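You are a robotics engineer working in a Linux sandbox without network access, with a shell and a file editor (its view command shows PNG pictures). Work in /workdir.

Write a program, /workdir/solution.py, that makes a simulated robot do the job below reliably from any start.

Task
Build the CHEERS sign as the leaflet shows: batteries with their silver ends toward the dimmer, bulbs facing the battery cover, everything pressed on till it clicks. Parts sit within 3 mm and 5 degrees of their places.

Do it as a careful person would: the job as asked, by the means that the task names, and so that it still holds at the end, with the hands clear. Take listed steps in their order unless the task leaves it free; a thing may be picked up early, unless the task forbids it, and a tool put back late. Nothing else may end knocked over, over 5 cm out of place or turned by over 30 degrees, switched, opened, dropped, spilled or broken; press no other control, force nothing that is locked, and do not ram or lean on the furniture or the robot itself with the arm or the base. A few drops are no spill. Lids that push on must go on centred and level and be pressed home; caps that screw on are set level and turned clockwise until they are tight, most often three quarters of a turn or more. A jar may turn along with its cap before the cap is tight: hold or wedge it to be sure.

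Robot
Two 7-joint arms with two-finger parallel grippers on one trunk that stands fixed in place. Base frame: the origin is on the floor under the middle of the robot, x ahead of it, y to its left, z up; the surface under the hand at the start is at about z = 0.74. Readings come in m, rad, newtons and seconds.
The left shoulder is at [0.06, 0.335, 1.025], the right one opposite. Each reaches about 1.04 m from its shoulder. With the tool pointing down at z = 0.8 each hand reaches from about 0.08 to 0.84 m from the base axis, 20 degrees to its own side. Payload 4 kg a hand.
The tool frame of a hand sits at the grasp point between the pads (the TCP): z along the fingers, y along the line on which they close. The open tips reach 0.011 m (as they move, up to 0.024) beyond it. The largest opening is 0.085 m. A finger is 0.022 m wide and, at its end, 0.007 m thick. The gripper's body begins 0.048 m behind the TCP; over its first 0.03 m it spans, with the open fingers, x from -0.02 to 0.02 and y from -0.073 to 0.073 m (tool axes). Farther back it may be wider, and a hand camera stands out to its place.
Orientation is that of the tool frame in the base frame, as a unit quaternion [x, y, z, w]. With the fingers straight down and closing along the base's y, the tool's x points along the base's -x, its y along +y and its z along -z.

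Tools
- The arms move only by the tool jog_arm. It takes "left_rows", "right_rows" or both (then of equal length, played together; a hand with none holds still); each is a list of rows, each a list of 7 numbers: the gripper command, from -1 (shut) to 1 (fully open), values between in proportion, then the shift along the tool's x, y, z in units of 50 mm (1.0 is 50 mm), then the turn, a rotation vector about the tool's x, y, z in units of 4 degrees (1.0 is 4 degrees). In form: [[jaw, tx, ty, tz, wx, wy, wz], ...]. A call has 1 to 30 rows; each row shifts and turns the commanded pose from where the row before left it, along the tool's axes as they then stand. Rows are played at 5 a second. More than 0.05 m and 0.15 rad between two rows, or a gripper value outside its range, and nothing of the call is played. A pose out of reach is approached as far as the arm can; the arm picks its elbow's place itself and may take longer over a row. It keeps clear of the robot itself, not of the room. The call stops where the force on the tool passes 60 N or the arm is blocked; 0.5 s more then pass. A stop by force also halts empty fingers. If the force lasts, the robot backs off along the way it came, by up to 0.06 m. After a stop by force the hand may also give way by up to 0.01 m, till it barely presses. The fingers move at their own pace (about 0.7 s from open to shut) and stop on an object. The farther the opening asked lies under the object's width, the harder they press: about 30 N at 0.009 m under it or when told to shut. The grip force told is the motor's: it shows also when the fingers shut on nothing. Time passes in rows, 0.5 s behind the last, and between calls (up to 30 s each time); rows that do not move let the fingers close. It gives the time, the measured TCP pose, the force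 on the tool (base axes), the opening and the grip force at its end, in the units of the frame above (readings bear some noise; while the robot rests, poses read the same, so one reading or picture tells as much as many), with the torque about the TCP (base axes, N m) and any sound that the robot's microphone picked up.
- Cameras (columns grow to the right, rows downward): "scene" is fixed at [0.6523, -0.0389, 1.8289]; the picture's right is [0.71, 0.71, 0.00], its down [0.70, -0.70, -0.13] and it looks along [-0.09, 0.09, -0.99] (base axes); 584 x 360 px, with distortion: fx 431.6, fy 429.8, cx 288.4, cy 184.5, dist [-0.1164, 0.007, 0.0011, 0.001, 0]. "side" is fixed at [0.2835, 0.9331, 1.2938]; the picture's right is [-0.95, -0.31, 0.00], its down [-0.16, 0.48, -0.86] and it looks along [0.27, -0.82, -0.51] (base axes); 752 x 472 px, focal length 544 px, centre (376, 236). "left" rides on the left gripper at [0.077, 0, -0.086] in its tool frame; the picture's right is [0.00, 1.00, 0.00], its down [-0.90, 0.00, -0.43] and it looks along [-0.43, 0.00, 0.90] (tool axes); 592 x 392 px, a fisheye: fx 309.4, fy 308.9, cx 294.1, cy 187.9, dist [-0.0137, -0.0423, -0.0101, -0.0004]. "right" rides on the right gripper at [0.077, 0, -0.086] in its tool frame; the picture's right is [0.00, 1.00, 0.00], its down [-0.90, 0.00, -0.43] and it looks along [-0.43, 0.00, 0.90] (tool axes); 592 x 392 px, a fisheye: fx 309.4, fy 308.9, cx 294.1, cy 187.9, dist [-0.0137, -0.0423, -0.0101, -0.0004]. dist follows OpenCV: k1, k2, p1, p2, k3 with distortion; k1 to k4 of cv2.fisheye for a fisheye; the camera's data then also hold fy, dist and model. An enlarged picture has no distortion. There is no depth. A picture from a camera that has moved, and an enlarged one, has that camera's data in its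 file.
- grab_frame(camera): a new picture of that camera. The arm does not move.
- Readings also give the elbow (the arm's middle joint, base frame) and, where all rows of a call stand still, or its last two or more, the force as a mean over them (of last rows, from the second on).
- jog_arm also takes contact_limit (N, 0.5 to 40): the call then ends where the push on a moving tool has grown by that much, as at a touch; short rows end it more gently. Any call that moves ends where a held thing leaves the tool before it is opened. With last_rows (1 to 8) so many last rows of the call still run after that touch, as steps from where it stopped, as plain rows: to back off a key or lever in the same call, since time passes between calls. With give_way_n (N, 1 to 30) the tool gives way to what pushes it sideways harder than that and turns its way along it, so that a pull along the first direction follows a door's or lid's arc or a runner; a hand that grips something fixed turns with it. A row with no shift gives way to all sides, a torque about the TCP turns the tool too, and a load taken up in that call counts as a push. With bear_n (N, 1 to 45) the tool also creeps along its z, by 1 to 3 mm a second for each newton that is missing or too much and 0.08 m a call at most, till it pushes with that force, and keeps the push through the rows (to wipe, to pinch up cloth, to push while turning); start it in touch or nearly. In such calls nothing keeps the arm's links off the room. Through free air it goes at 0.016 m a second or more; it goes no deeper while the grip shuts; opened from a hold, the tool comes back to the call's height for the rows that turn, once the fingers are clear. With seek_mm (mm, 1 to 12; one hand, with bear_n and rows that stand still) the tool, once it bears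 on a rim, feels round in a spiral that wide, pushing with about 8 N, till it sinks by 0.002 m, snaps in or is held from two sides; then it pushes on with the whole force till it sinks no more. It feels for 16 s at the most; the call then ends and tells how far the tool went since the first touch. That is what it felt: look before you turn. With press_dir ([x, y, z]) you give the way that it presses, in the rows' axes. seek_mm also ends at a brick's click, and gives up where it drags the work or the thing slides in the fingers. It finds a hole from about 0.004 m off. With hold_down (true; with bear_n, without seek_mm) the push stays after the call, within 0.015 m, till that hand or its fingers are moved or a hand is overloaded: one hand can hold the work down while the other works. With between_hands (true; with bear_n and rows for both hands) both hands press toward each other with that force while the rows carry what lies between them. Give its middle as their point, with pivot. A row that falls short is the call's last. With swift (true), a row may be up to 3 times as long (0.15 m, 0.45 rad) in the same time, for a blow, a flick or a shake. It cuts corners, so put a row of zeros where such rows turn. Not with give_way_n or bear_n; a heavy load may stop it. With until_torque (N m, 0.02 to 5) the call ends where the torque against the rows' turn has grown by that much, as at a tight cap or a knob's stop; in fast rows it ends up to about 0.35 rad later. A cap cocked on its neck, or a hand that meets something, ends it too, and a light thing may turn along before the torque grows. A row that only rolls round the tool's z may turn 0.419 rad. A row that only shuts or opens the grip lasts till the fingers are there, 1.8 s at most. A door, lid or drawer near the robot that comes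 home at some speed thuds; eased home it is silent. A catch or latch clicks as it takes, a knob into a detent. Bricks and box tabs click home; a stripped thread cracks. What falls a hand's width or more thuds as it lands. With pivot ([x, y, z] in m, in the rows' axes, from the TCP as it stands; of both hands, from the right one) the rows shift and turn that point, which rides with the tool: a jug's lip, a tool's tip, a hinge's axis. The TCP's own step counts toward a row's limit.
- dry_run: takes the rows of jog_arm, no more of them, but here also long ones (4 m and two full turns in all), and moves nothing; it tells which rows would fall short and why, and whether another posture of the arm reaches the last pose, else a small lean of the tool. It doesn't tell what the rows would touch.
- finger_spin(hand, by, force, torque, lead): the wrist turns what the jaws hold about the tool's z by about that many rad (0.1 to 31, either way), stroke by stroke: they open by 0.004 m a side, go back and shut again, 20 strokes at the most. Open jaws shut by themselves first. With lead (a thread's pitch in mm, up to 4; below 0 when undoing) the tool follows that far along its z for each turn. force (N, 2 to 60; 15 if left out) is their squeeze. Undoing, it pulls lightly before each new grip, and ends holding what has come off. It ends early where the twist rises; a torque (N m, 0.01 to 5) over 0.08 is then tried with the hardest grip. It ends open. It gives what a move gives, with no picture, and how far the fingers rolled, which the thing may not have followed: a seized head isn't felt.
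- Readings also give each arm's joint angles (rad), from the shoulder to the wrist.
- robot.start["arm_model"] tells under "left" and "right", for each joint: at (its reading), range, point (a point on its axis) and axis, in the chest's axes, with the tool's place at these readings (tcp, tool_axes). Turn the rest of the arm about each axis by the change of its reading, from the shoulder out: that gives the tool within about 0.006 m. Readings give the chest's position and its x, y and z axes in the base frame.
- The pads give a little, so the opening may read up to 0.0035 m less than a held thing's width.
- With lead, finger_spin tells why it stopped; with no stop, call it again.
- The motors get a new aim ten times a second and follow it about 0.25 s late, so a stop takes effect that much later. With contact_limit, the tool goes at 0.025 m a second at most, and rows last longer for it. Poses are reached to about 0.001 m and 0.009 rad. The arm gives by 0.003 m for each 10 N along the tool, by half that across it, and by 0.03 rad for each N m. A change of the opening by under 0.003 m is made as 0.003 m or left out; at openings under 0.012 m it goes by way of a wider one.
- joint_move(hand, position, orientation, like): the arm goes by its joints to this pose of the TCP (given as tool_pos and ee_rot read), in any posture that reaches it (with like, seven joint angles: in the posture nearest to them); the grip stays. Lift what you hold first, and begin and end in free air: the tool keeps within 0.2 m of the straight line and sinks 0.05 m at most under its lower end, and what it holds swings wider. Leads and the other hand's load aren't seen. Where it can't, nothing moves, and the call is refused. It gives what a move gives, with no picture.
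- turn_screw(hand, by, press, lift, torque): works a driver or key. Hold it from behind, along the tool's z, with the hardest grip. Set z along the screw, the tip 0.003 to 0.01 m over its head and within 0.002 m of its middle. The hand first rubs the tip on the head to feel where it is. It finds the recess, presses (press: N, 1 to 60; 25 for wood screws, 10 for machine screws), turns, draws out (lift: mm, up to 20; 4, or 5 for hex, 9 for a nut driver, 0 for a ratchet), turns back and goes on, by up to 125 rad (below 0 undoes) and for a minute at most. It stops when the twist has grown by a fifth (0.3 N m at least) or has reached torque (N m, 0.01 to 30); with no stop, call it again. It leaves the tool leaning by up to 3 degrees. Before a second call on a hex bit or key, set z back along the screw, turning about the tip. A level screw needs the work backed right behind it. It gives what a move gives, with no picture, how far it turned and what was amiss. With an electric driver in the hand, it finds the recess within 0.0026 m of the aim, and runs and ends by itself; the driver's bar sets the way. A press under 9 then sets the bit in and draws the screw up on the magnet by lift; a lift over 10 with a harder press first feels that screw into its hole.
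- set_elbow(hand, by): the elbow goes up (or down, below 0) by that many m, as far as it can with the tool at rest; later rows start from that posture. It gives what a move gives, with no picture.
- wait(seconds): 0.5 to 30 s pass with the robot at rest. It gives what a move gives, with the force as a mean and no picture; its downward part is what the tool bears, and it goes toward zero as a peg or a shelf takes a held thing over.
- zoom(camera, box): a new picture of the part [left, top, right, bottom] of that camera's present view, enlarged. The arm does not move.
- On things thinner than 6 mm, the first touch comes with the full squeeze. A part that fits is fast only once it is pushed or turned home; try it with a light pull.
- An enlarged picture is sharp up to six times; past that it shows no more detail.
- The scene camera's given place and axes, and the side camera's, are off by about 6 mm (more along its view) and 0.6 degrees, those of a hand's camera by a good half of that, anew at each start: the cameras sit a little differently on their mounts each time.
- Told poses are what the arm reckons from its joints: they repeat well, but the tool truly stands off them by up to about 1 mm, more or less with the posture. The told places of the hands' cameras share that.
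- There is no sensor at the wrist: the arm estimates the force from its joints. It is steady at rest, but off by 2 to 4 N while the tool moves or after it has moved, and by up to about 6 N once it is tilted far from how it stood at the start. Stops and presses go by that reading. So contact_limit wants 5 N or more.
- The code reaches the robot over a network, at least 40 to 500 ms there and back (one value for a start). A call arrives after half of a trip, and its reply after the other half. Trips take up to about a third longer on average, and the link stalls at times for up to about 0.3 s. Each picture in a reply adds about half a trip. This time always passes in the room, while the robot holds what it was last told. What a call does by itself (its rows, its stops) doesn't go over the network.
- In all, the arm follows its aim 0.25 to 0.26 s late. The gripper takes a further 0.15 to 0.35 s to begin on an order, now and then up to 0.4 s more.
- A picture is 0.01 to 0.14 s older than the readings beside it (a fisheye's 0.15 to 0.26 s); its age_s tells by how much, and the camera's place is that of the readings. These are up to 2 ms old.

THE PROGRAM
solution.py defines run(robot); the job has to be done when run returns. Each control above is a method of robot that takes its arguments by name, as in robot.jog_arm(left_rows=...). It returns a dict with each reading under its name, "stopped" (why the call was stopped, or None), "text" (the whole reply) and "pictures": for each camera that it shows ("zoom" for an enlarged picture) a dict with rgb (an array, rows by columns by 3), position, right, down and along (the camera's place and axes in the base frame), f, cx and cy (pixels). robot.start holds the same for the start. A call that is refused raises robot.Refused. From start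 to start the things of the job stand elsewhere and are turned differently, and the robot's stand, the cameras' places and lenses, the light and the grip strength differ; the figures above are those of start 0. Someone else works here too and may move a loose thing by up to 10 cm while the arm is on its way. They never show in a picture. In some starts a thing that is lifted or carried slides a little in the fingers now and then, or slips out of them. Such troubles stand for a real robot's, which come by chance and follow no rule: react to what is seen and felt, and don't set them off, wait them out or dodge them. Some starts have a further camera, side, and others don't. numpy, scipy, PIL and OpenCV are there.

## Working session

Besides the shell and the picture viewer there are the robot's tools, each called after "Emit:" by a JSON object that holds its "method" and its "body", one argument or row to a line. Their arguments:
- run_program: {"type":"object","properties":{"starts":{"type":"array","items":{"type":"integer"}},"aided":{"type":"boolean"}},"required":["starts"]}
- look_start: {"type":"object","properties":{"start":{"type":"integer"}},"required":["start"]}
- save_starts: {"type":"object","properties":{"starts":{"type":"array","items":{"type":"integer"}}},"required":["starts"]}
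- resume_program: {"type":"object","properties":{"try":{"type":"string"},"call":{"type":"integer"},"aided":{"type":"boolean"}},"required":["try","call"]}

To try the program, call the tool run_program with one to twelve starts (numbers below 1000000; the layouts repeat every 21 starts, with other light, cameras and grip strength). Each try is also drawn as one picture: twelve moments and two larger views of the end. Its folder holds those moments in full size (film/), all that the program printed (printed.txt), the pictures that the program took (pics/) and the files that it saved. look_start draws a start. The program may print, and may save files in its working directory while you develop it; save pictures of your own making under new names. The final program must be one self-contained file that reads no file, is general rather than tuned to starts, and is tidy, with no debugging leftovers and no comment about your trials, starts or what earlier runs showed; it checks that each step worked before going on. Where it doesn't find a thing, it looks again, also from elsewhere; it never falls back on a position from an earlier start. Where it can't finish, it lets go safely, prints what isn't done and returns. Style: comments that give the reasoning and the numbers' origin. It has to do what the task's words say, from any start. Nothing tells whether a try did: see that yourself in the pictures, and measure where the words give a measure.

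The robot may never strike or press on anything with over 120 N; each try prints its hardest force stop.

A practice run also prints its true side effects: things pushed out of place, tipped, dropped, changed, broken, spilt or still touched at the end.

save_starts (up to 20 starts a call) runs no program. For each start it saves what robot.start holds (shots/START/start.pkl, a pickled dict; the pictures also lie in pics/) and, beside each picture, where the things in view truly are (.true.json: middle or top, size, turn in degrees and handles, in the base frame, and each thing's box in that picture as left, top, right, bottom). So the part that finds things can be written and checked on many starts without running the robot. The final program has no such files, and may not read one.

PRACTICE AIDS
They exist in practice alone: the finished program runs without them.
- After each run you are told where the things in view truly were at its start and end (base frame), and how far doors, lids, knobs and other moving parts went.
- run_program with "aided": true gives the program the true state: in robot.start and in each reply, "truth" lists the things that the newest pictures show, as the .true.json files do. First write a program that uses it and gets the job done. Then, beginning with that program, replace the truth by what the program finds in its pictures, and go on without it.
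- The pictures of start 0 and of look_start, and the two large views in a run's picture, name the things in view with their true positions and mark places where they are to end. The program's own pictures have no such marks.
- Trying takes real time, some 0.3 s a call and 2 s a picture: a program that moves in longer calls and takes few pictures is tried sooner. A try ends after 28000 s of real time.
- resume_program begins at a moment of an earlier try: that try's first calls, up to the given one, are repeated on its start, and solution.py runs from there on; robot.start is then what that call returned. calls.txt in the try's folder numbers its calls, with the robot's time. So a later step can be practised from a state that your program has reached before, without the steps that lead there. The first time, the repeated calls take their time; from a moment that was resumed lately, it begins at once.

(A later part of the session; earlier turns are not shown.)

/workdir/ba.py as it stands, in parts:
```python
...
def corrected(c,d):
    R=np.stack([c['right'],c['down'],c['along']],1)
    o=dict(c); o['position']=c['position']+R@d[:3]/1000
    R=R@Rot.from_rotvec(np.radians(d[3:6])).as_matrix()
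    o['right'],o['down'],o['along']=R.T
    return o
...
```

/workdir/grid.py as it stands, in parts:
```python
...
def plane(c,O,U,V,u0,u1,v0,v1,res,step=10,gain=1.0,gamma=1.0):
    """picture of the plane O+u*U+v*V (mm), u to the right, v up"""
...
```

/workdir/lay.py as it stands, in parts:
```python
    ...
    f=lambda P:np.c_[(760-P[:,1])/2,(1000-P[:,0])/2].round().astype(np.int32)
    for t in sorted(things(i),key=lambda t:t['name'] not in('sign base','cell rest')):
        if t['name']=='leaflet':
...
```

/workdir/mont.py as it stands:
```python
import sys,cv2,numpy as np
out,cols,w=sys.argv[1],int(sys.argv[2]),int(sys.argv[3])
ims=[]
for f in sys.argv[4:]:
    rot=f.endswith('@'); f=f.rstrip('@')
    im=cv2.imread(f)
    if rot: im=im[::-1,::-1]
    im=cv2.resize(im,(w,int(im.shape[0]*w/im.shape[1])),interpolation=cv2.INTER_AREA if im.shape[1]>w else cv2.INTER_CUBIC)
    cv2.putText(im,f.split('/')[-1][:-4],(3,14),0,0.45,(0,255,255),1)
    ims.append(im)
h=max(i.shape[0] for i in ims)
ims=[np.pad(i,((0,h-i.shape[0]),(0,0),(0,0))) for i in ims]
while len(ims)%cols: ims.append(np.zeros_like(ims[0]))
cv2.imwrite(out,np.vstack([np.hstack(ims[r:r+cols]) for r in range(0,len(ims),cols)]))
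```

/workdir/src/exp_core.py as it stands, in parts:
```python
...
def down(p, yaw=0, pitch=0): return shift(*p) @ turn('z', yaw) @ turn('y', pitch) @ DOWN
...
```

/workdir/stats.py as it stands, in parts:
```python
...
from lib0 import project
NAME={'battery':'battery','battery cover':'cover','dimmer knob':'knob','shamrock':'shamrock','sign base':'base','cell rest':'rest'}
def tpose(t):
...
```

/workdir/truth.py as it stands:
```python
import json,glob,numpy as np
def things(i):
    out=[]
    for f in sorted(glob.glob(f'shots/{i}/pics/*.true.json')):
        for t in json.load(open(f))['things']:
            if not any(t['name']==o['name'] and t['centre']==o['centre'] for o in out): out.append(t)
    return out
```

View /workdir/v/lay0.png

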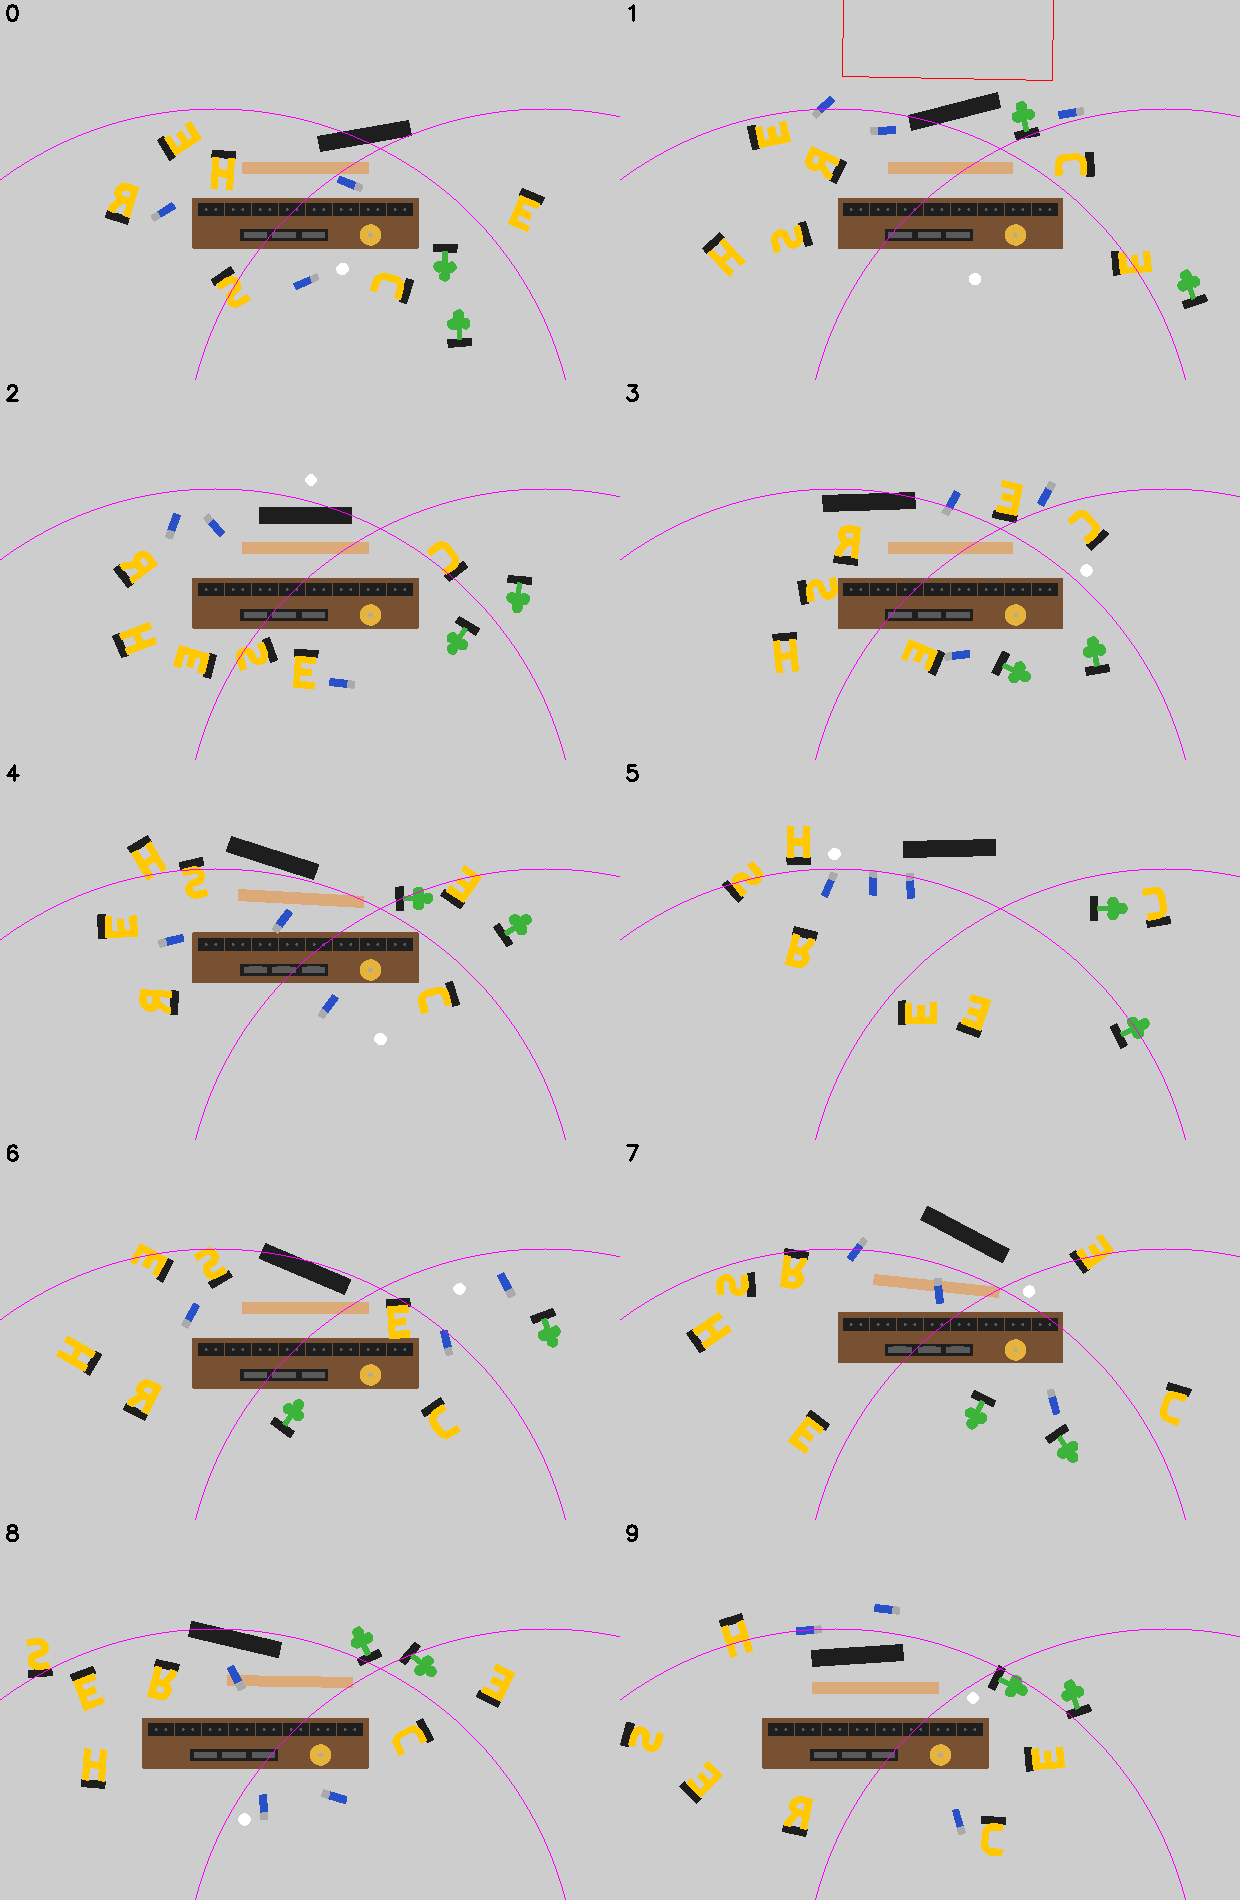

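View /workdir/v/lay1.png

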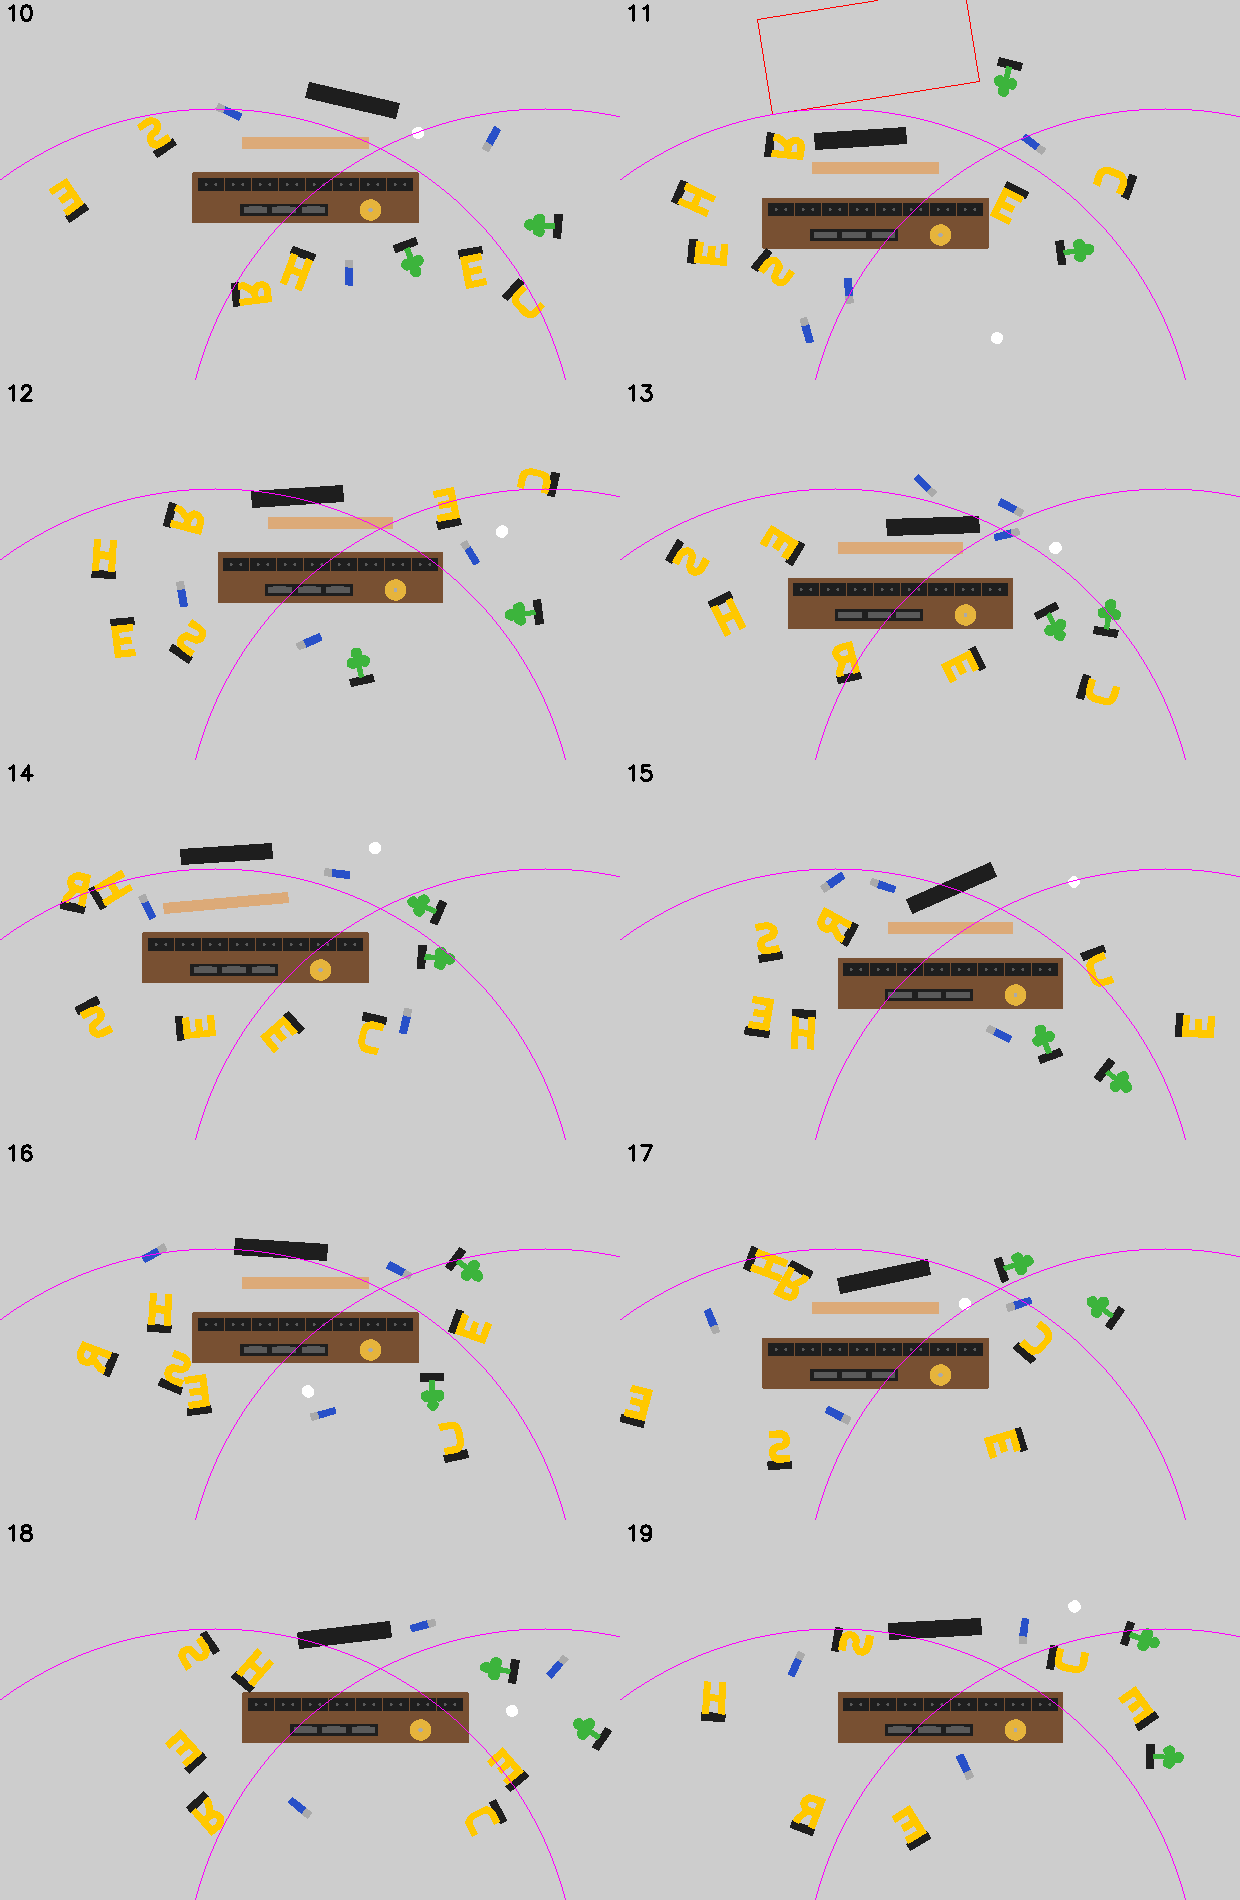

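```bash
cd /workdir; r=runs/006_start0; python mont.py v/m.png 4 380 $r/preb0.png $r/preb1.png $r/prek.png $r/postk.png $r/held.png $r/stand.png $r/pres.png $r/posts.png runs/005_start0/N0.png runs/005_start0/N2.png runs/005_start0/V0.png $r/front.png
```

```text
(no output)
```

View /workdir/v/m.png

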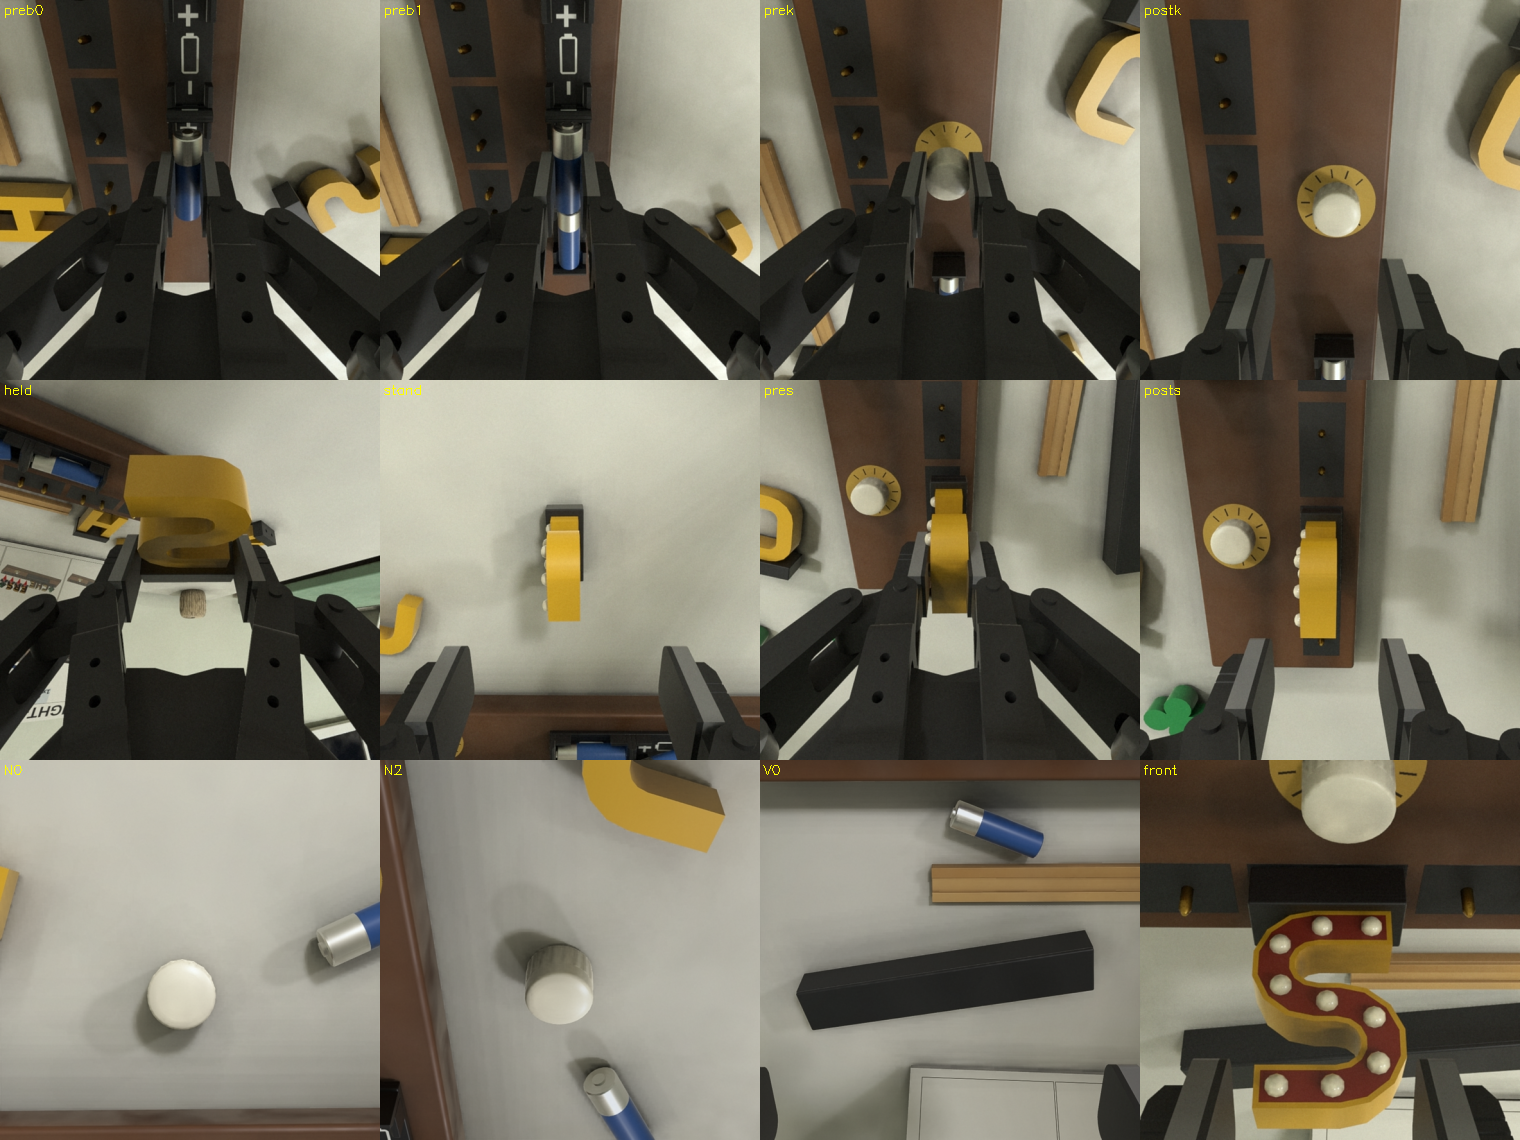

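```bash
cd /workdir; cat > src/p1_geometry.py <<'E'
import itertools
from dataclasses import dataclass, replace
from functools import lru_cache

import cv2
import numpy as np
from scipy.spatial.transform import Rotation

# ------------------------------------------------------------------------------------------
# Poses. Lengths are in mm throughout, and a pose is a 4 x 4 matrix.
# ------------------------------------------------------------------------------------------

TABLE_Z = 740.0   # from the task; the base's height is measured again in the pictures
inv = np.linalg.inv


def shift(x=0.0, y=0.0, z=0.0):
    pose = np.eye(4)
    pose[:3, 3] = x, y, z
    return pose


def spin(axis, angle):
    """Rotation matrices about one coordinate axis, for an array of angles in rad."""
    i, j = (axis + 1) % 3, (axis + 2) % 3
    matrix = np.zeros(np.shape(angle) + (3, 3))
    matrix[..., axis, axis] = 1
    matrix[..., i, i] = matrix[..., j, j] = np.cos(angle)
    matrix[..., j, i] = np.sin(angle)
    matrix[..., i, j] = -np.sin(angle)
    return matrix


def turn(axis, degrees):
    pose = np.eye(4)
    pose[:3, :3] = spin("xyz".index(axis), np.radians(degrees))
    return pose


def twist(step):
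    """The pose for three shifts in mm and a rotation vector in degrees."""
    pose = shift(*step[:3])
    pose[:3, :3] = Rotation.from_rotvec(step[3:], degrees=True).as_matrix()
    return pose


def untwist(pose):
    return np.r_[pose[:3, 3], Rotation.from_matrix(pose[:3, :3]).as_rotvec(degrees=True)]


def carry(pose, points):
    """Points moved by one pose, or by each of a stack of poses."""
    return points @ np.swapaxes(pose[..., :3, :3], -1, -2) + pose[..., None, :3, 3]


def raised(pose, height):
    return shift(z=height) @ pose


def norm(vectors):
    return np.linalg.norm(vectors, axis=-1)


def angle(first, second):
    """Degrees between two unit vectors."""
    return np.degrees(np.arccos(np.clip(np.dot(first, second), -1, 1)))


def slant(tool):
    """Degrees between a tool's fingers and straight down."""
    return angle(tool[:3, 2], (0, 0, -1))


def heading(vector):
    return np.degrees(np.arctan2(vector[1], vector[0]))


DOWN = turn("y", 180)   # fingers straight down, closing along y, camera on the -x side


E
cat > src/p2_shapes.py <<'E'
# ------------------------------------------------------------------------------------------
# The kit and the gripper. A shape is a list of convex solids (colour, corner points), listed
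# from low z to high z. All sizes were measured in calibrated close-ups.
# ------------------------------------------------------------------------------------------

TABLE, YELLOW, GREEN, BLUE, BLACK, BROWN, CREAM, GREY, TAN, BRASS, RED, UNKNOWN = range(12)


def block(xs, ys, zs):
    return np.array(list(itertools.product(xs, ys, zs)), float)


def bevelled(xs, ys, zs, bevel):
    inner = [(low + bevel, high - bevel) for low, high in (xs, ys, zs)]
    return np.vstack([block(xs, *inner[1:]), block(inner[0], ys, inner[2]), block(*inner[:2], zs)])


def arc(x, y, radius, first, last, steps):
    angles = np.radians(np.linspace(first, last, steps + 1))
    return list(zip(x + radius * np.cos(angles), y + radius * np.sin(angles)))


def prism(outline, axis, ends):
    return np.vstack([np.insert(np.array(outline, float), axis, end, axis=1) for end in ends])


def rod(axis, middle, radius, ends, steps=24):
    return prism(arc(*middle, radius, 0, 360, steps)[1:], axis, ends)


def skin(xs, ys, zs, spacing):
    """Points all over the faces of a box, for collision tests."""
    axes = [np.linspace(a, b, int(np.ceil(abs(b - a) / spacing)) + 1) for a, b in (xs, ys, zs)]
    points = np.stack(np.meshgrid(*axes), -1).reshape(-1, 3)
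    return points[((points == points.min(0)) | (points == points.max(0))).any(1)]


def strokes(*paths):
    """A letter's body: mitred strokes, 12 wide and 18 deep, along paths of (x, z)."""
    solids = []
    for path in map(np.array, paths):
        along = np.diff(path, axis=0) / norm(np.diff(path, axis=0))[:, None]
        across = np.vstack([along[0], along, along[-1]]) @ [[0, 1], [-1, 0]]
        mitre = across[:-1] + across[1:]
        mitre *= 12 / norm(mitre)[:, None] ** 2
        for i in range(len(path) - 1):
            quad = np.vstack([path[i:i + 2] + mitre[i:i + 2], path[i:i + 2] - mitre[i:i + 2]])
            solids.append((YELLOW, prism(quad, 1, (-9, 9))))
    return solids


# A figure stands on its foot at z = 0 and has its bulbs on the -y face.
FOOT = [(BLACK, bevelled((-23.5, 23.5), (-11.5, 11.5), (0, 14), 0.3))]
FIGURES = {
    "C": strokes([(19, 70), *arc(-2, 56, 14, 90, 180, 3), *arc(-2, 34, 14, 180, 270, 3), (19, 20)]),
    "H": strokes([(-16, 14), (-16, 76)], [(16, 14), (16, 76)], [(-16, 45), (16, 45)]),
    "E": strokes([(19, 70), (-16, 70), (-16, 20), (19, 20)], [(-16, 45), (13, 45)]),
    "R": strokes([(-16, 14), (-16, 70), *arc(2, 57, 13, 90, -90, 5), (-16, 44)],
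                 [(2, 44), (16, 22), (16, 14)]),
    "S": strokes([(19, 70), *arc(-3, 57.5, 12.5, 90, 270, 5), *arc(3, 32.5, 12.5, 90, -90, 5),
                  (-19, 20)]),
    "shamrock": [(GREEN, block((-4.5, 4.5), (-9, 9), (14, 54))),
                 (GREEN, block((-7, 7), (-9, 9), (42, 55))),
                 *[(GREEN, rod(1, leaf, 10.4, (-9, 9), 16))
                   for leaf in ((-12, 44.5), (12, 44.5), (0, 62.5))]],
}

# The base: x runs toward the dimmer, y from the battery holders to the figures' sockets.
BASE_TOP = 26.0
SOCKETS = [(54 * (i - 3.5), 27) for i in range(8)]
HOLDERS = [(-43 + 58 * i, -24) for i in (-1, 0, 1)]
DIMMER = (130, -24)


def base_solids():
    solids = [(BROWN, bevelled((-225, 225), (-50, 50), (0, BASE_TOP), 1.0)),
              (BRASS, rod(2, DIMMER, 20.1, (26, 26.05), 48))]
    for x, y in SOCKETS:
        solids.append((BLACK, block((x - 24.5, x + 24.5), (y - 12.5, y + 12.5), (26, 26.05))))
        solids += [(UNKNOWN, rod(2, (x + side, y), 2.3, (26, 36), 6)) for side in (-9.5, 9.5)]
    for x, y in HOLDERS:
        solids.append((BLACK, block((x - 29, x + 29), (y - 11.5, y + 11.5), (26, 30))))
        for end in (-1, 1):
            solids.append((BLACK, block((x + 26 * end, x + 29 * end), (y - 11.5, y + 11.5), (30, 45))))
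            solids += [(BLACK, block((x + 14 * end, x + 26 * end), (y + 7.5 * side, y + 11 * side),
                                     (30, 41))) for side in (-1, 1)]
    return solids + [(UNKNOWN, rod(2, DIMMER, 3, (26, 37), 12))]


SHAPES = {
    **{name: FOOT + body for name, body in FIGURES.items()},
    "battery": [(BLUE, rod(2, (0, 0), 7, (-25, 11))), (GREY, rod(2, (0, 0), 7, (11, 24)))],
    "cover": [(BLACK, bevelled((-92, 92), (-15.5, 15.5), (0, 23), 0.4))],
    "knob": [(GREY, rod(2, (0, 0), 11.3, (0, 16.5))), (CREAM, rod(2, (0, 0), 10.8, (16.5, 17.2)))],
    "base": base_solids(),
    "rest": [(TAN, block((-125, 125), (-10.5, 10.5), (0, 6)))],
    # An A3 board that leans back by 27 degrees, in strips so that a relief can follow its slope.
    "leaflet": [(UNKNOWN, carry(turn("x", -27), block((-215, 215), (-3, 6), (z, z + 30))))
                for z in range(0, 270, 30)],
}
CORNERS = {kind: np.vstack([points for _, points in solids]) for kind, solids in SHAPES.items()}
BOUNDS = {kind: np.c_[points.min(0), points.max(0)] for kind, points in CORNERS.items()}


def lying(kind, *turns):
    """Poses in which a thing rests on the plane z = 0, with its middle over the origin."""
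    poses = [pose @ shift(*-BOUNDS[kind].mean(1)) for pose in turns]
    return [raised(pose, -carry(pose, CORNERS[kind])[:, 2].min()) for pose in poses]


# A figure lies at 92 degrees, not 90, because its foot is thicker than its body.
UPRIGHT = np.eye(4)
RESTS = {
    **{kind: lying(kind, UPRIGHT, turn("x", 92), turn("x", -92), turn("y", 91), turn("y", -91))
       for kind in FIGURES},
    "battery": lying("battery", turn("y", 90)),
    **{kind: lying(kind, UPRIGHT) for kind in ("cover", "knob", "base", "rest")},
}


@dataclass(eq=False)
class Thing:
    kind: str
    pose: np.ndarray
    seat: np.ndarray = None   # once it is fitted: its pose in the base's frame

    @property
    def middle(self):
        return carry(self.pose, BOUNDS[self.kind].mean(1))[0]


def fingertip(opening):
    """How far the tips reach past the TCP: the fingers swing on links 59.3 long."""
    return np.sqrt(59.3 ** 2 - (opening / 2 - 5) ** 2) - 35


def finger_boxes(opening, tip):
    """Pads and their backing, as (xs, ys, zs) in the tool's frame."""
    return [((-11, 11), (side * (opening / 2 + inner), side * (opening / 2 + outer)), zs)
            for side in (-1, 1)
            for inner, outer, zs in ((0, 7.5, (tip - 38, tip)), (7.5, 13.5, (tip - 45, tip - 6)))]


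def hand_boxes(opening, tip):
    """The rest of the gripper: knuckles, palm, wrist, camera, and the boxes on the wrist."""
    knuckles = [((-18, 18), (side * min(opening / 2, 22), side * (opening / 2 + 32)), (-95, tip - 42))
                for side in (-1, 1)]
    return knuckles + [((-20, 20), (-42, 42), (-95, -48)), ((-40, 40), (-40, 40), (-200, -92)),
                       ((63, 99), (-15, 15), (-118, -82)), ((-57, -35), (-16, 16), (-124, -84)),
                       ((35, 80), (-45, 45), (-165, -140))]


E
cat > src/p3_vision.py <<'E'
# ------------------------------------------------------------------------------------------
# Seeing. The shapes are drawn into a picture and compared with it: coarsely by their colours,
# then finely by their edges.
# ------------------------------------------------------------------------------------------

# Typical colours as red, green and blue relative to the table's, in the order of the names.
SHADES = np.array([(0.9, 0.9, 0.9), (1.03, 0.82, 0.27), (0.26, 0.67, 0.39), (0.29, 0.41, 0.68),
                   (0.22, 0.22, 0.21), (0.43, 0.31, 0.24), (1.15, 1.14, 1.11), (0.7, 0.7, 0.68),
                   (0.85, 0.68, 0.46), (0.91, 0.75, 0.38), (0.5, 0.15, 0.13), (1, 1, 1)])
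# The colour by which each kind is looked for.
SOUGHT = {YELLOW: ("C", "H", "E", "R", "S"), GREEN: ("shamrock",), BLUE: ("battery",),
          TAN: ("rest",), BLACK: ("cover",), CREAM: ("knob",)}


def tones(rgb):
    """Brightness, which shadows change and so counts less, and two hues, which they leave."""
    red, green, blue = np.moveaxis(np.log(rgb + 0.03), -1, 0)
    return np.stack([0.2 * (red + green + blue), red - blue, green - (red + blue) / 2], -1)


def balanced(rgb):
    """The picture divided by the table's colour, which takes out cast, exposure and vignette."""
    rgb = rgb.astype(np.float32)
    small = cv2.resize(rgb, None, fx=0.125, fy=0.125, interpolation=cv2.INTER_AREA)
    light, pale = small.mean(2), np.ptp(small, axis=2) < 0.3 * small.max(2)
    if pale.sum() < 50:
        return rgb / max(rgb.max(), 1)
    table = pale & (light > 0.75 * np.percentile(light[pale], 90))
    white = np.median(small[table], 0)
    table &= np.ptp(small / white, axis=2) < 0.12
    weight = cv2.GaussianBlur(table.astype(np.float32), (0, 0), 7)[..., None]
    local = (cv2.GaussianBlur(small * table[..., None], (0, 0), 7) + 0.02 * white) / (weight + 0.02)
    return rgb / cv2.resize(np.maximum(local, 1), rgb.shape[1::-1])


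def classify(rgb):
    """A colour name for each pixel; the limits lie midway between the SHADES."""
    red, green, blue = np.moveaxis(cv2.GaussianBlur(rgb, (0, 0), 1.0) + 0.01, -1, 0)
    light = (red + green + blue) / 3
    rules = {GREEN: (green > 1.35 * red) & (green > 1.15 * blue),
             BLUE: (blue > 1.35 * red) & (blue > 1.15 * green),
             RED: (green < 0.52 * red) & (red > 0.2),
             YELLOW: (blue < 0.55 * green) & (red > 0.25),
             TAN: (blue < 0.68 * red) & (green > 0.75 * red) & (light > 0.38),
             BROWN: (blue < 0.76 * red) & (green < 0.86 * red),
             BLACK: light < 0.36,
             CREAM: light > 1.06}
    return np.select(list(rules.values()), list(rules), TABLE).astype(np.uint8)


def grown(mask, pixels):
    disc = cv2.getStructuringElement(cv2.MORPH_ELLIPSE, (2 * pixels + 1, 2 * pixels + 1))
    return cv2.dilate(mask.astype(np.uint8), disc) > 0


def fill(canvas, outline, value):
    cv2.fillConvexPoly(canvas, np.round(outline * 16).astype(np.int32), value, shift=4)


class View:
    """One enlarged (so undistorted) picture from a hand's camera."""

    def __init__(self, picture, mount, blinds):
        """mount corrects the camera's told pose; blinds are the robot's own solids."""
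        self.told = shift(*1000 * np.array(picture["position"]))
        self.told[:3, :3] = np.c_[picture["right"], picture["down"], picture["along"]]
        self.mount = mount
        self.focal, self.centre = picture["f"], np.array([picture["cx"], picture["cy"]])
        self.rgb = balanced(picture["rgb"])
        self.colours = classify(self.rgb)
        blind = np.zeros_like(self.colours)
        for _, _, outline in self.silhouettes([(UNKNOWN, solid) for solid in blinds], np.eye(4)):
            fill(blind, outline, 1)
        self.blind = grown(blind, 3) | (picture["rgb"].max(2) < 3)

    @property
    def camera(self):
        return self.told @ self.mount.pose

    def distance(self, thing):
        return norm(thing.middle - self.camera[:3, 3])

    def pixels(self, points, pose=UPRIGHT):
        local = carry(inv(self.camera) @ pose, points)
        return self.focal * local[:, :2] / np.maximum(local[:, 2:], 1) + self.centre

    def ground(self, pixel, height):
        """Where a pixel's ray meets a level plane."""
        ray = self.camera[:3, :3] @ np.r_[(pixel - self.centre) / self.focal, 1]
        return self.camera[:3, 3] + ray * (height - self.camera[2, 3]) / min(ray[2], -1e-3)

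    def read(self, image, pixels, outside):
        column, row = np.round(pixels).astype(int).T
        inside = (column >= 0) & (row >= 0) & (column < image.shape[1]) & (row < image.shape[0])
        return np.where(inside, image[row * inside, column * inside], outside)

    def silhouettes(self, solids, pose):
        """Colour, corners and pixels of each solid's outline, the hindmost solid first."""
        seen_from = inv(self.camera) @ pose
        below = inv(seen_from)[2, 3] < solids[-1][1][:, 2].min()
        for colour, corners in solids[::-1] if below else solids:
            # What lies less than 25 mm ahead of the lens is cut off.
            depth = corners @ seen_from[2, :3] + seen_from[2, 3] - 25
            front = depth > 0
            if not front.any():
                continue
            if not front.all():
                share = depth[front, None] / (depth[front, None] - depth[~front])
                cuts = corners[front, None] + share[..., None] * (corners[~front] - corners[front, None])
                corners = np.vstack([corners[front], cuts.reshape(-1, 3)])
            local = carry(seen_from, corners)
            pixels = self.focal * local[:, :2] / local[:, 2:] + self.centre
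            hull = cv2.convexHull(pixels.astype(np.float32), returnPoints=False).ravel()
            yield colour, corners[hull], pixels[hull]

    def drawing(self, things):
        """The colour that each pixel should have, and the index of the thing that it shows."""
        base = next((thing for thing in things if thing.kind == "base"), None)

        def layer(thing):
            if thing is base or thing.kind == "rest":
                return (2 if thing is base else 0), 0
            behind = False
            if base:   # the base hides what lies beyond the face of it that is turned away
                point, eye = carry(inv(base.pose), np.array([thing.middle, self.camera[:3, 3]]))
                nearest = np.clip(point, (-225, -50, 0), (225, 50, BASE_TOP))
                behind = (eye - nearest) @ (point - nearest) < 0
            return (1 if behind else 3), -self.distance(thing)

        colours, owners = np.zeros_like(self.colours), np.full_like(self.colours, 255)
        for thing in sorted(things, key=layer):
            for colour, _, outline in self.silhouettes(SHAPES[thing.kind], thing.pose):
                fill(colours, outline, colour)
                fill(owners, outline, things.index(thing))
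        colours[self.blind], owners[self.blind] = UNKNOWN, 254
        return colours, owners

    def rim(self, thing, things, drawing):
        """Points every 2 mm along the thing's visible edges, with the edges' outward normals in
        the picture and the step in tone that is expected across them."""
        found = [(np.zeros((0, 3)), np.zeros((0, 2)), np.zeros(0, int))]
        for colour, corners, pixels in self.silhouettes(SHAPES[thing.kind], thing.pose):
            sides, steps = np.roll(corners, -1, 0) - corners, np.roll(pixels, -1, 0) - pixels
            run = np.r_[0, np.cumsum(norm(sides))]
            marks = np.arange(1, run[-1], 2.0)
            side = np.searchsorted(run, marks) - 1
            points = corners[side] + sides[side] * ((marks - run[side]) / norm(sides[side]))[:, None]
            normals = steps[side] @ [[0, -1], [1, 0]] / (norm(steps[side])[:, None] + 1e-9)
            found.append((points, normals, np.full(len(side), colour)))
        points, normals, inner = map(np.concatenate, zip(*found))
        colours, owners = drawing
        pixels = self.pixels(points, thing.pose)
        outer = self.read(colours, pixels + 2.5 * normals, UNKNOWN)
        keep = ((self.read(colours, pixels - 2 * normals, UNKNOWN) == inner) & (inner != UNKNOWN)
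                & (self.read(owners, pixels - 2 * normals, 255) == things.index(thing))
                & (outer != inner) & (outer != UNKNOWN)
                & ~((inner == GREY) & (outer == TABLE)))   # grey on the table looks like shadow
        return points[keep], normals[keep], tones(SHADES[inner[keep]]) - tones(SHADES[outer[keep]])

    def edges(self, pixels, normals, contrast, span):
        """How far along its normal each edge truly lies, within span pixels; nan if unseen."""
        if not len(pixels):
            return np.zeros(0)
        steps = np.arange(-span - 3, span + 4)
        grid = (pixels[:, None] + steps[:, None] * normals[:, None]).astype(np.float32)
        along = (normals @ [[0, 1], [-1, 0]]).astype(np.float32)[:, None]
        profile = sum(cv2.remap(self.rgb, grid + k * along, None, cv2.INTER_LINEAR,
                                borderMode=cv2.BORDER_REPLICATE) for k in (-1, 0, 1)) / 3
        tone = np.einsum("nsc,nc->ns", tones(profile), contrast) / norm(contrast)[:, None] ** 2
        drop = tone[:, 1:-5] + tone[:, 2:-4] - tone[:, 4:-2] - tone[:, 5:-1]
        best = np.argmax(np.sqrt(np.maximum(drop, 0)) * (1 - 0.3 * (steps[3:-3] / span) ** 2), 1)
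        # The fraction of a pixel comes from the plain colours: the logarithm would bias it.
        rows = np.arange(len(pixels))
        window = profile[rows[:, None], best[:, None] + np.arange(7)]
        slope = np.einsum("nsc,nc->ns", np.diff(window, axis=1), window[:, -1] - window[:, 0])
        slope = np.maximum(slope, 1e-6) ** 2
        offset = best - span + slope @ np.arange(-2.5, 3) / slope.sum(1)
        return np.where(drop[rows, best] > 0.4, offset, np.nan)

    def judge(self, thing, things):
        """The share of the thing that is in sight, and how well the picture bears it out (0..1)."""
        colours, owners = drawing = self.drawing(things)
        mine = owners == things.index(thing)
        probes = self.pixels(skin(*BOUNDS[thing.kind], 12), thing.pose)
        in_sight = np.isin(self.read(owners, probes, 254), (255, things.index(thing))).mean()
        points, normals, contrast = self.rim(thing, things, drawing)
        if len(points) < 8:
            return 0.0, 0.0
        pixels = self.pixels(points, thing.pose)
        slack = 1 + 0.8 * self.focal / self.distance(thing)
        on_edge = np.mean(abs(self.edges(pixels, normals, contrast, int(slack) + 2)) < slack)
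        telling = mine & ~np.isin(colours, (GREY, UNKNOWN, BRASS))
        right = (self.colours == colours) | (self.colours == RED) & (colours == YELLOW)
        return in_sight, min(right[telling].mean() if telling.any() else 0, on_edge + 0.15)


@dataclass
class Freedom:
    """Lets adjust() move an item's pose; spread is the expected error along and about the
    axes of frame, in mm and degrees."""
    item: object
    frame: np.ndarray
    spread: tuple


def sliding(thing, mm=20.0, degrees=20.0):
    return Freedom(thing, shift(*thing.middle), (mm, mm, 0, 0, 0, degrees))


def adjust(views, things, freedoms, spans):
    """Move poses till their edges lie on the pictures' edges, seeking these over ever smaller
    spans (in mm). Returns the mean miss in pixels, with misses capped at 2."""
    starts = [freedom.item.pose for freedom in freedoms]
    spread = np.concatenate([freedom.spread for freedom in freedoms]).astype(float)
    free = np.flatnonzero(spread)
    movers = [freedom.item for freedom in freedoms if freedom.item in things]

    def apply(values):
        steps = np.zeros(len(spread))
        steps[free] = values * spread[free]
        for freedom, start, step in zip(freedoms, starts, steps.reshape(-1, 6)):
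            freedom.item.pose = freedom.frame @ twist(step) @ inv(freedom.frame) @ start

    def misses(values):
        apply(values)
        return np.concatenate([(view.pixels(points, thing.pose) * normals).sum(1) - found
                               for view, thing, points, normals, found, _ in matches])

    values = np.zeros(len(free))
    for span in spans:
        matches = []
        for view in views:
            drawing = view.drawing(things)
            for thing in movers:
                points, normals, contrast = view.rim(thing, things, drawing)
                pixels = view.pixels(points, thing.pose)
                reach = int(np.clip(span * view.focal / view.distance(thing), 2, 60))
                found = (pixels * normals).sum(1) + view.edges(pixels, normals, contrast, reach)
                matches.append((view, thing, points, normals, found, np.full(len(found), reach)))
        scale = np.maximum(0.7, np.concatenate([match[-1] for match in matches]) / 4)
        miss = misses(values)
        seen = np.isfinite(miss)
        slopes = np.array([misses(values + 1e-4 * step) - miss for step in np.eye(len(free))]).T[seen] * 1e4
        change = np.zeros(len(free))
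        for _ in range(6):
            # Neighbouring points err alike, so each counts as if it were three times as noisy.
            weight = 1 / (scale[seen] ** 2 + (miss[seen] + slopes @ change) ** 2) / 9
            change = -np.linalg.solve(slopes.T * weight @ slopes + np.eye(len(free)),
                                      slopes.T * weight @ miss[seen] + values)
        values = values + change
        miss = misses(values)
    return np.fmin(abs(miss), 2).mean() if len(miss) else 2.0


def best_match(view, evidence, blob, kinds, floor):
    """The thing, of these kinds and in any resting pose, that best covers a blob of pixels.
    evidence names each pixel's colour, or UNKNOWN where that tells nothing."""
    rows, columns = np.nonzero(blob)
    centre = np.array([columns.mean(), rows.mean()])
    spot = view.ground(centre, floor + 12)
    length = np.ptp(BOUNDS[kinds[0]], axis=1).max()
    size = view.focal * length / norm(spot - view.camera[:3, 3])
    zoom = 40 / size   # the thing is drawn some 40 pixels long, on a square of 80
    margin = int(np.clip(zoom * max(np.ptp(rows), np.ptp(columns)) / 2 - 10, 8, 40))
    side = 80 + 2 * margin
    patch = cv2.warpAffine(evidence, np.c_[zoom * np.eye(2), side / 2 - zoom * centre], (side, side),
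                           flags=cv2.INTER_NEAREST, borderValue=UNKNOWN)
    names = sorted({colour for colour, _ in SHAPES[kinds[0]]} - {GREY, UNKNOWN})
    votes = np.dstack([np.where(patch == name, 1, np.where(patch == UNKNOWN, -0.1, -1))
                       for name in names]).astype(np.float32)

    def trial(kind, rest, yaw, at):
        pose = shift(at[0], at[1], floor) @ turn("z", yaw) @ rest
        middle = Thing(kind, pose).middle
        origin = view.pixels(middle)[0]
        sketch = np.zeros((80, 80), np.uint8)
        for colour, _, outline in view.silhouettes(SHAPES[kind], pose):
            fill(sketch, zoom * (outline - origin) + 40, colour)
        template = np.dstack([sketch == name for name in names]).astype(np.float32)
        _, score, _, where = cv2.minMaxLoc(cv2.matchTemplate(votes, template, cv2.TM_CCORR))
        return score, kind, rest, yaw, view.ground(centre + (np.array(where) - margin) / zoom, middle[2])

    def score(result):
        return result[0]

    coarse = [max((trial(kind, rest, yaw, spot) for yaw in range(0, 360, 12)), key=score)
              for kind in kinds for rest in RESTS[kind]]
    _, kind, rest, yaw, at = max((trial(kind, rest, yaw + more, at)
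                                  for _, kind, rest, yaw, at in sorted(coarse, key=score)[-6:]
                                  for more in range(-9, 10, 3)), key=score)
    return Thing(kind, shift(at[0], at[1], floor) @ turn("z", yaw) @ rest)


E
cat > dev.py <<'E'
import pickle, json, time, sys, glob
exec(''.join(open(f).read() for f in sorted(glob.glob('src/p[1-9]_*.py'))))
np.set_printoptions(precision=2,suppress=True,linewidth=170)
NAME={'battery':'battery','battery cover':'cover','dimmer knob':'knob','shamrock':'shamrock','sign base':'base','cell rest':'rest','leaflet':'leaflet'}
def tthing(t):
    n=NAME.get(t['name']) or t['name'][0].upper()
    T=shift(*np.array(t['centre'])*1000)@turn('z',t['yaw'])
    if n=='leaflet': return Thing(n,shift(t['centre'][0]*1000,t['centre'][1]*1000,740)@turn('z',t['yaw'])@shift(y=-60))
    if n in FIGURES and t['tilt']>45: T=T@turn('x',t['tilt'])
    if n=='battery': T=T@turn('y',90)
    else: T=T@shift(z=-t['size'][2]*500)
    if n=='base': T[2,3]=740
    return Thing(n,T)
def overlay(view,things,scale=1):
    im=np.clip(view.rgb*190,0,255).astype(np.uint8)[:,:,::-1].copy()
    im=cv2.resize(im,None,fx=scale,fy=scale,interpolation=cv2.INTER_CUBIC)
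    d=view.drawing(things)
    for m,col in((view.blind,(255,0,255)),(d[0]==UNKNOWN,(255,128,0))):
        cs,_=cv2.findContours(m.astype(np.uint8),cv2.RETR_LIST,cv2.CHAIN_APPROX_NONE)
        cv2.drawContours(im,[c*scale for c in cs],-1,col,1)
    for t in things:
        P,N,C=view.rim(t,things,d); px=view.pixels(P,t.pose); e=view.edges(px,N,C,3)
        for p,x in zip(px,e): cv2.circle(im,tuple(np.round((p+.5)*scale-.5).astype(int).tolist()),1 if scale>1 else 0,(0,255,0) if abs(x)<1.5 else (0,0,255),-1)
    return im
PAL=np.array([(200,200,200),(0,220,255),(0,170,0),(255,60,0),(0,0,0),(30,70,120),(255,255,255),(130,130,130),(140,190,230),(0,150,200),(0,0,255),(255,0,255)],np.uint8)
def blinds_for(T,w): return [carry(T,block(*b)) for b in finger_boxes(w,fingertip(w))+hand_boxes(w,fingertip(w))[:3]]
E
python - <<'E'
from dev import *
import truth
for i in(1,11):
    print([t for t in truth.things(i) if t['name']=='leaflet'])
o=pickle.load(open('runs/006_start0/pres.pkl','rb')); print(o.keys(), {k:v for k,v in o['pictures']['zoom'].items() if k!='rgb'})
E
sed -n 1,12p ba.py; cat runs/006_start0/calls.txt | head -20
```

```text
[{'name': 'leaflet', 'centre': [0.941, 0.105, 0.873], 'size': [0.42, 0.193, 0.265], 'yaw': -91.0, 'tilt': 0, 'foot_top_z': [0.74, 1.005], 'box': [129, 296, 417, 425]}]
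[{'name': 'leaflet', 'centre': [0.9, 0.264, 0.873], 'size': [0.42, 0.193, 0.265], 'yaw': -81.0, 'tilt': 0, 'foot_top_z': [0.74, 1.005], 'box': [78, 265, 394, 460]}]
dict_keys(['stopped', 'text', '1.31 times; it has an f, cx and cy of its own', 'truth', 'pictures']) {'position': array([0.58, 0.09, 0.94]), 'right': array([ 1., -0.,  0.]), 'down': array([-0.  , -0.9 ,  0.43]), 'along': array([-0.  , -0.43, -0.9 ]), 'f': 404.8, 'cx': 296.1, 'cy': 200.3, 'age_s': 0.177}
import numpy as np,cv2,pickle
from scipy.spatial.transform import Rotation as Rot
from scipy.optimize import least_squares
from scipy.ndimage import map_coordinates, gaussian_filter1d
from lib0 import project
def corrected(c,d):
    R=np.stack([c['right'],c['down'],c['along']],1)
    o=dict(c); o['position']=c['position']+R@d[:3]/1000
    R=R@Rot.from_rotvec(np.radians(d[3:6])).as_matrix()
    o['right'],o['down'],o['along']=R.T
    return o
if __name__=='__main__':
1 15.4 s joint_move
2 17.0 s jog_arm
3 22.9 s joint_move
4 24.1 s jog_arm
5 25.3 s jog_arm
6 26.7 s jog_arm
7 28.1 s jog_arm
8 30.6 s joint_move
9 31.6 s jog_arm
10 32.8 s jog_arm
11 32.9 s zoom
12 34.9 s jog_arm
13 38.1 s jog_arm
14 39.3 s jog_arm
15 40.5 s jog_arm
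16 41.7 s jog_arm
17 41.8 s zoom
18 43.4 s jog_arm
19 53.1 s joint_move
20 54.3 s jog_arm
```

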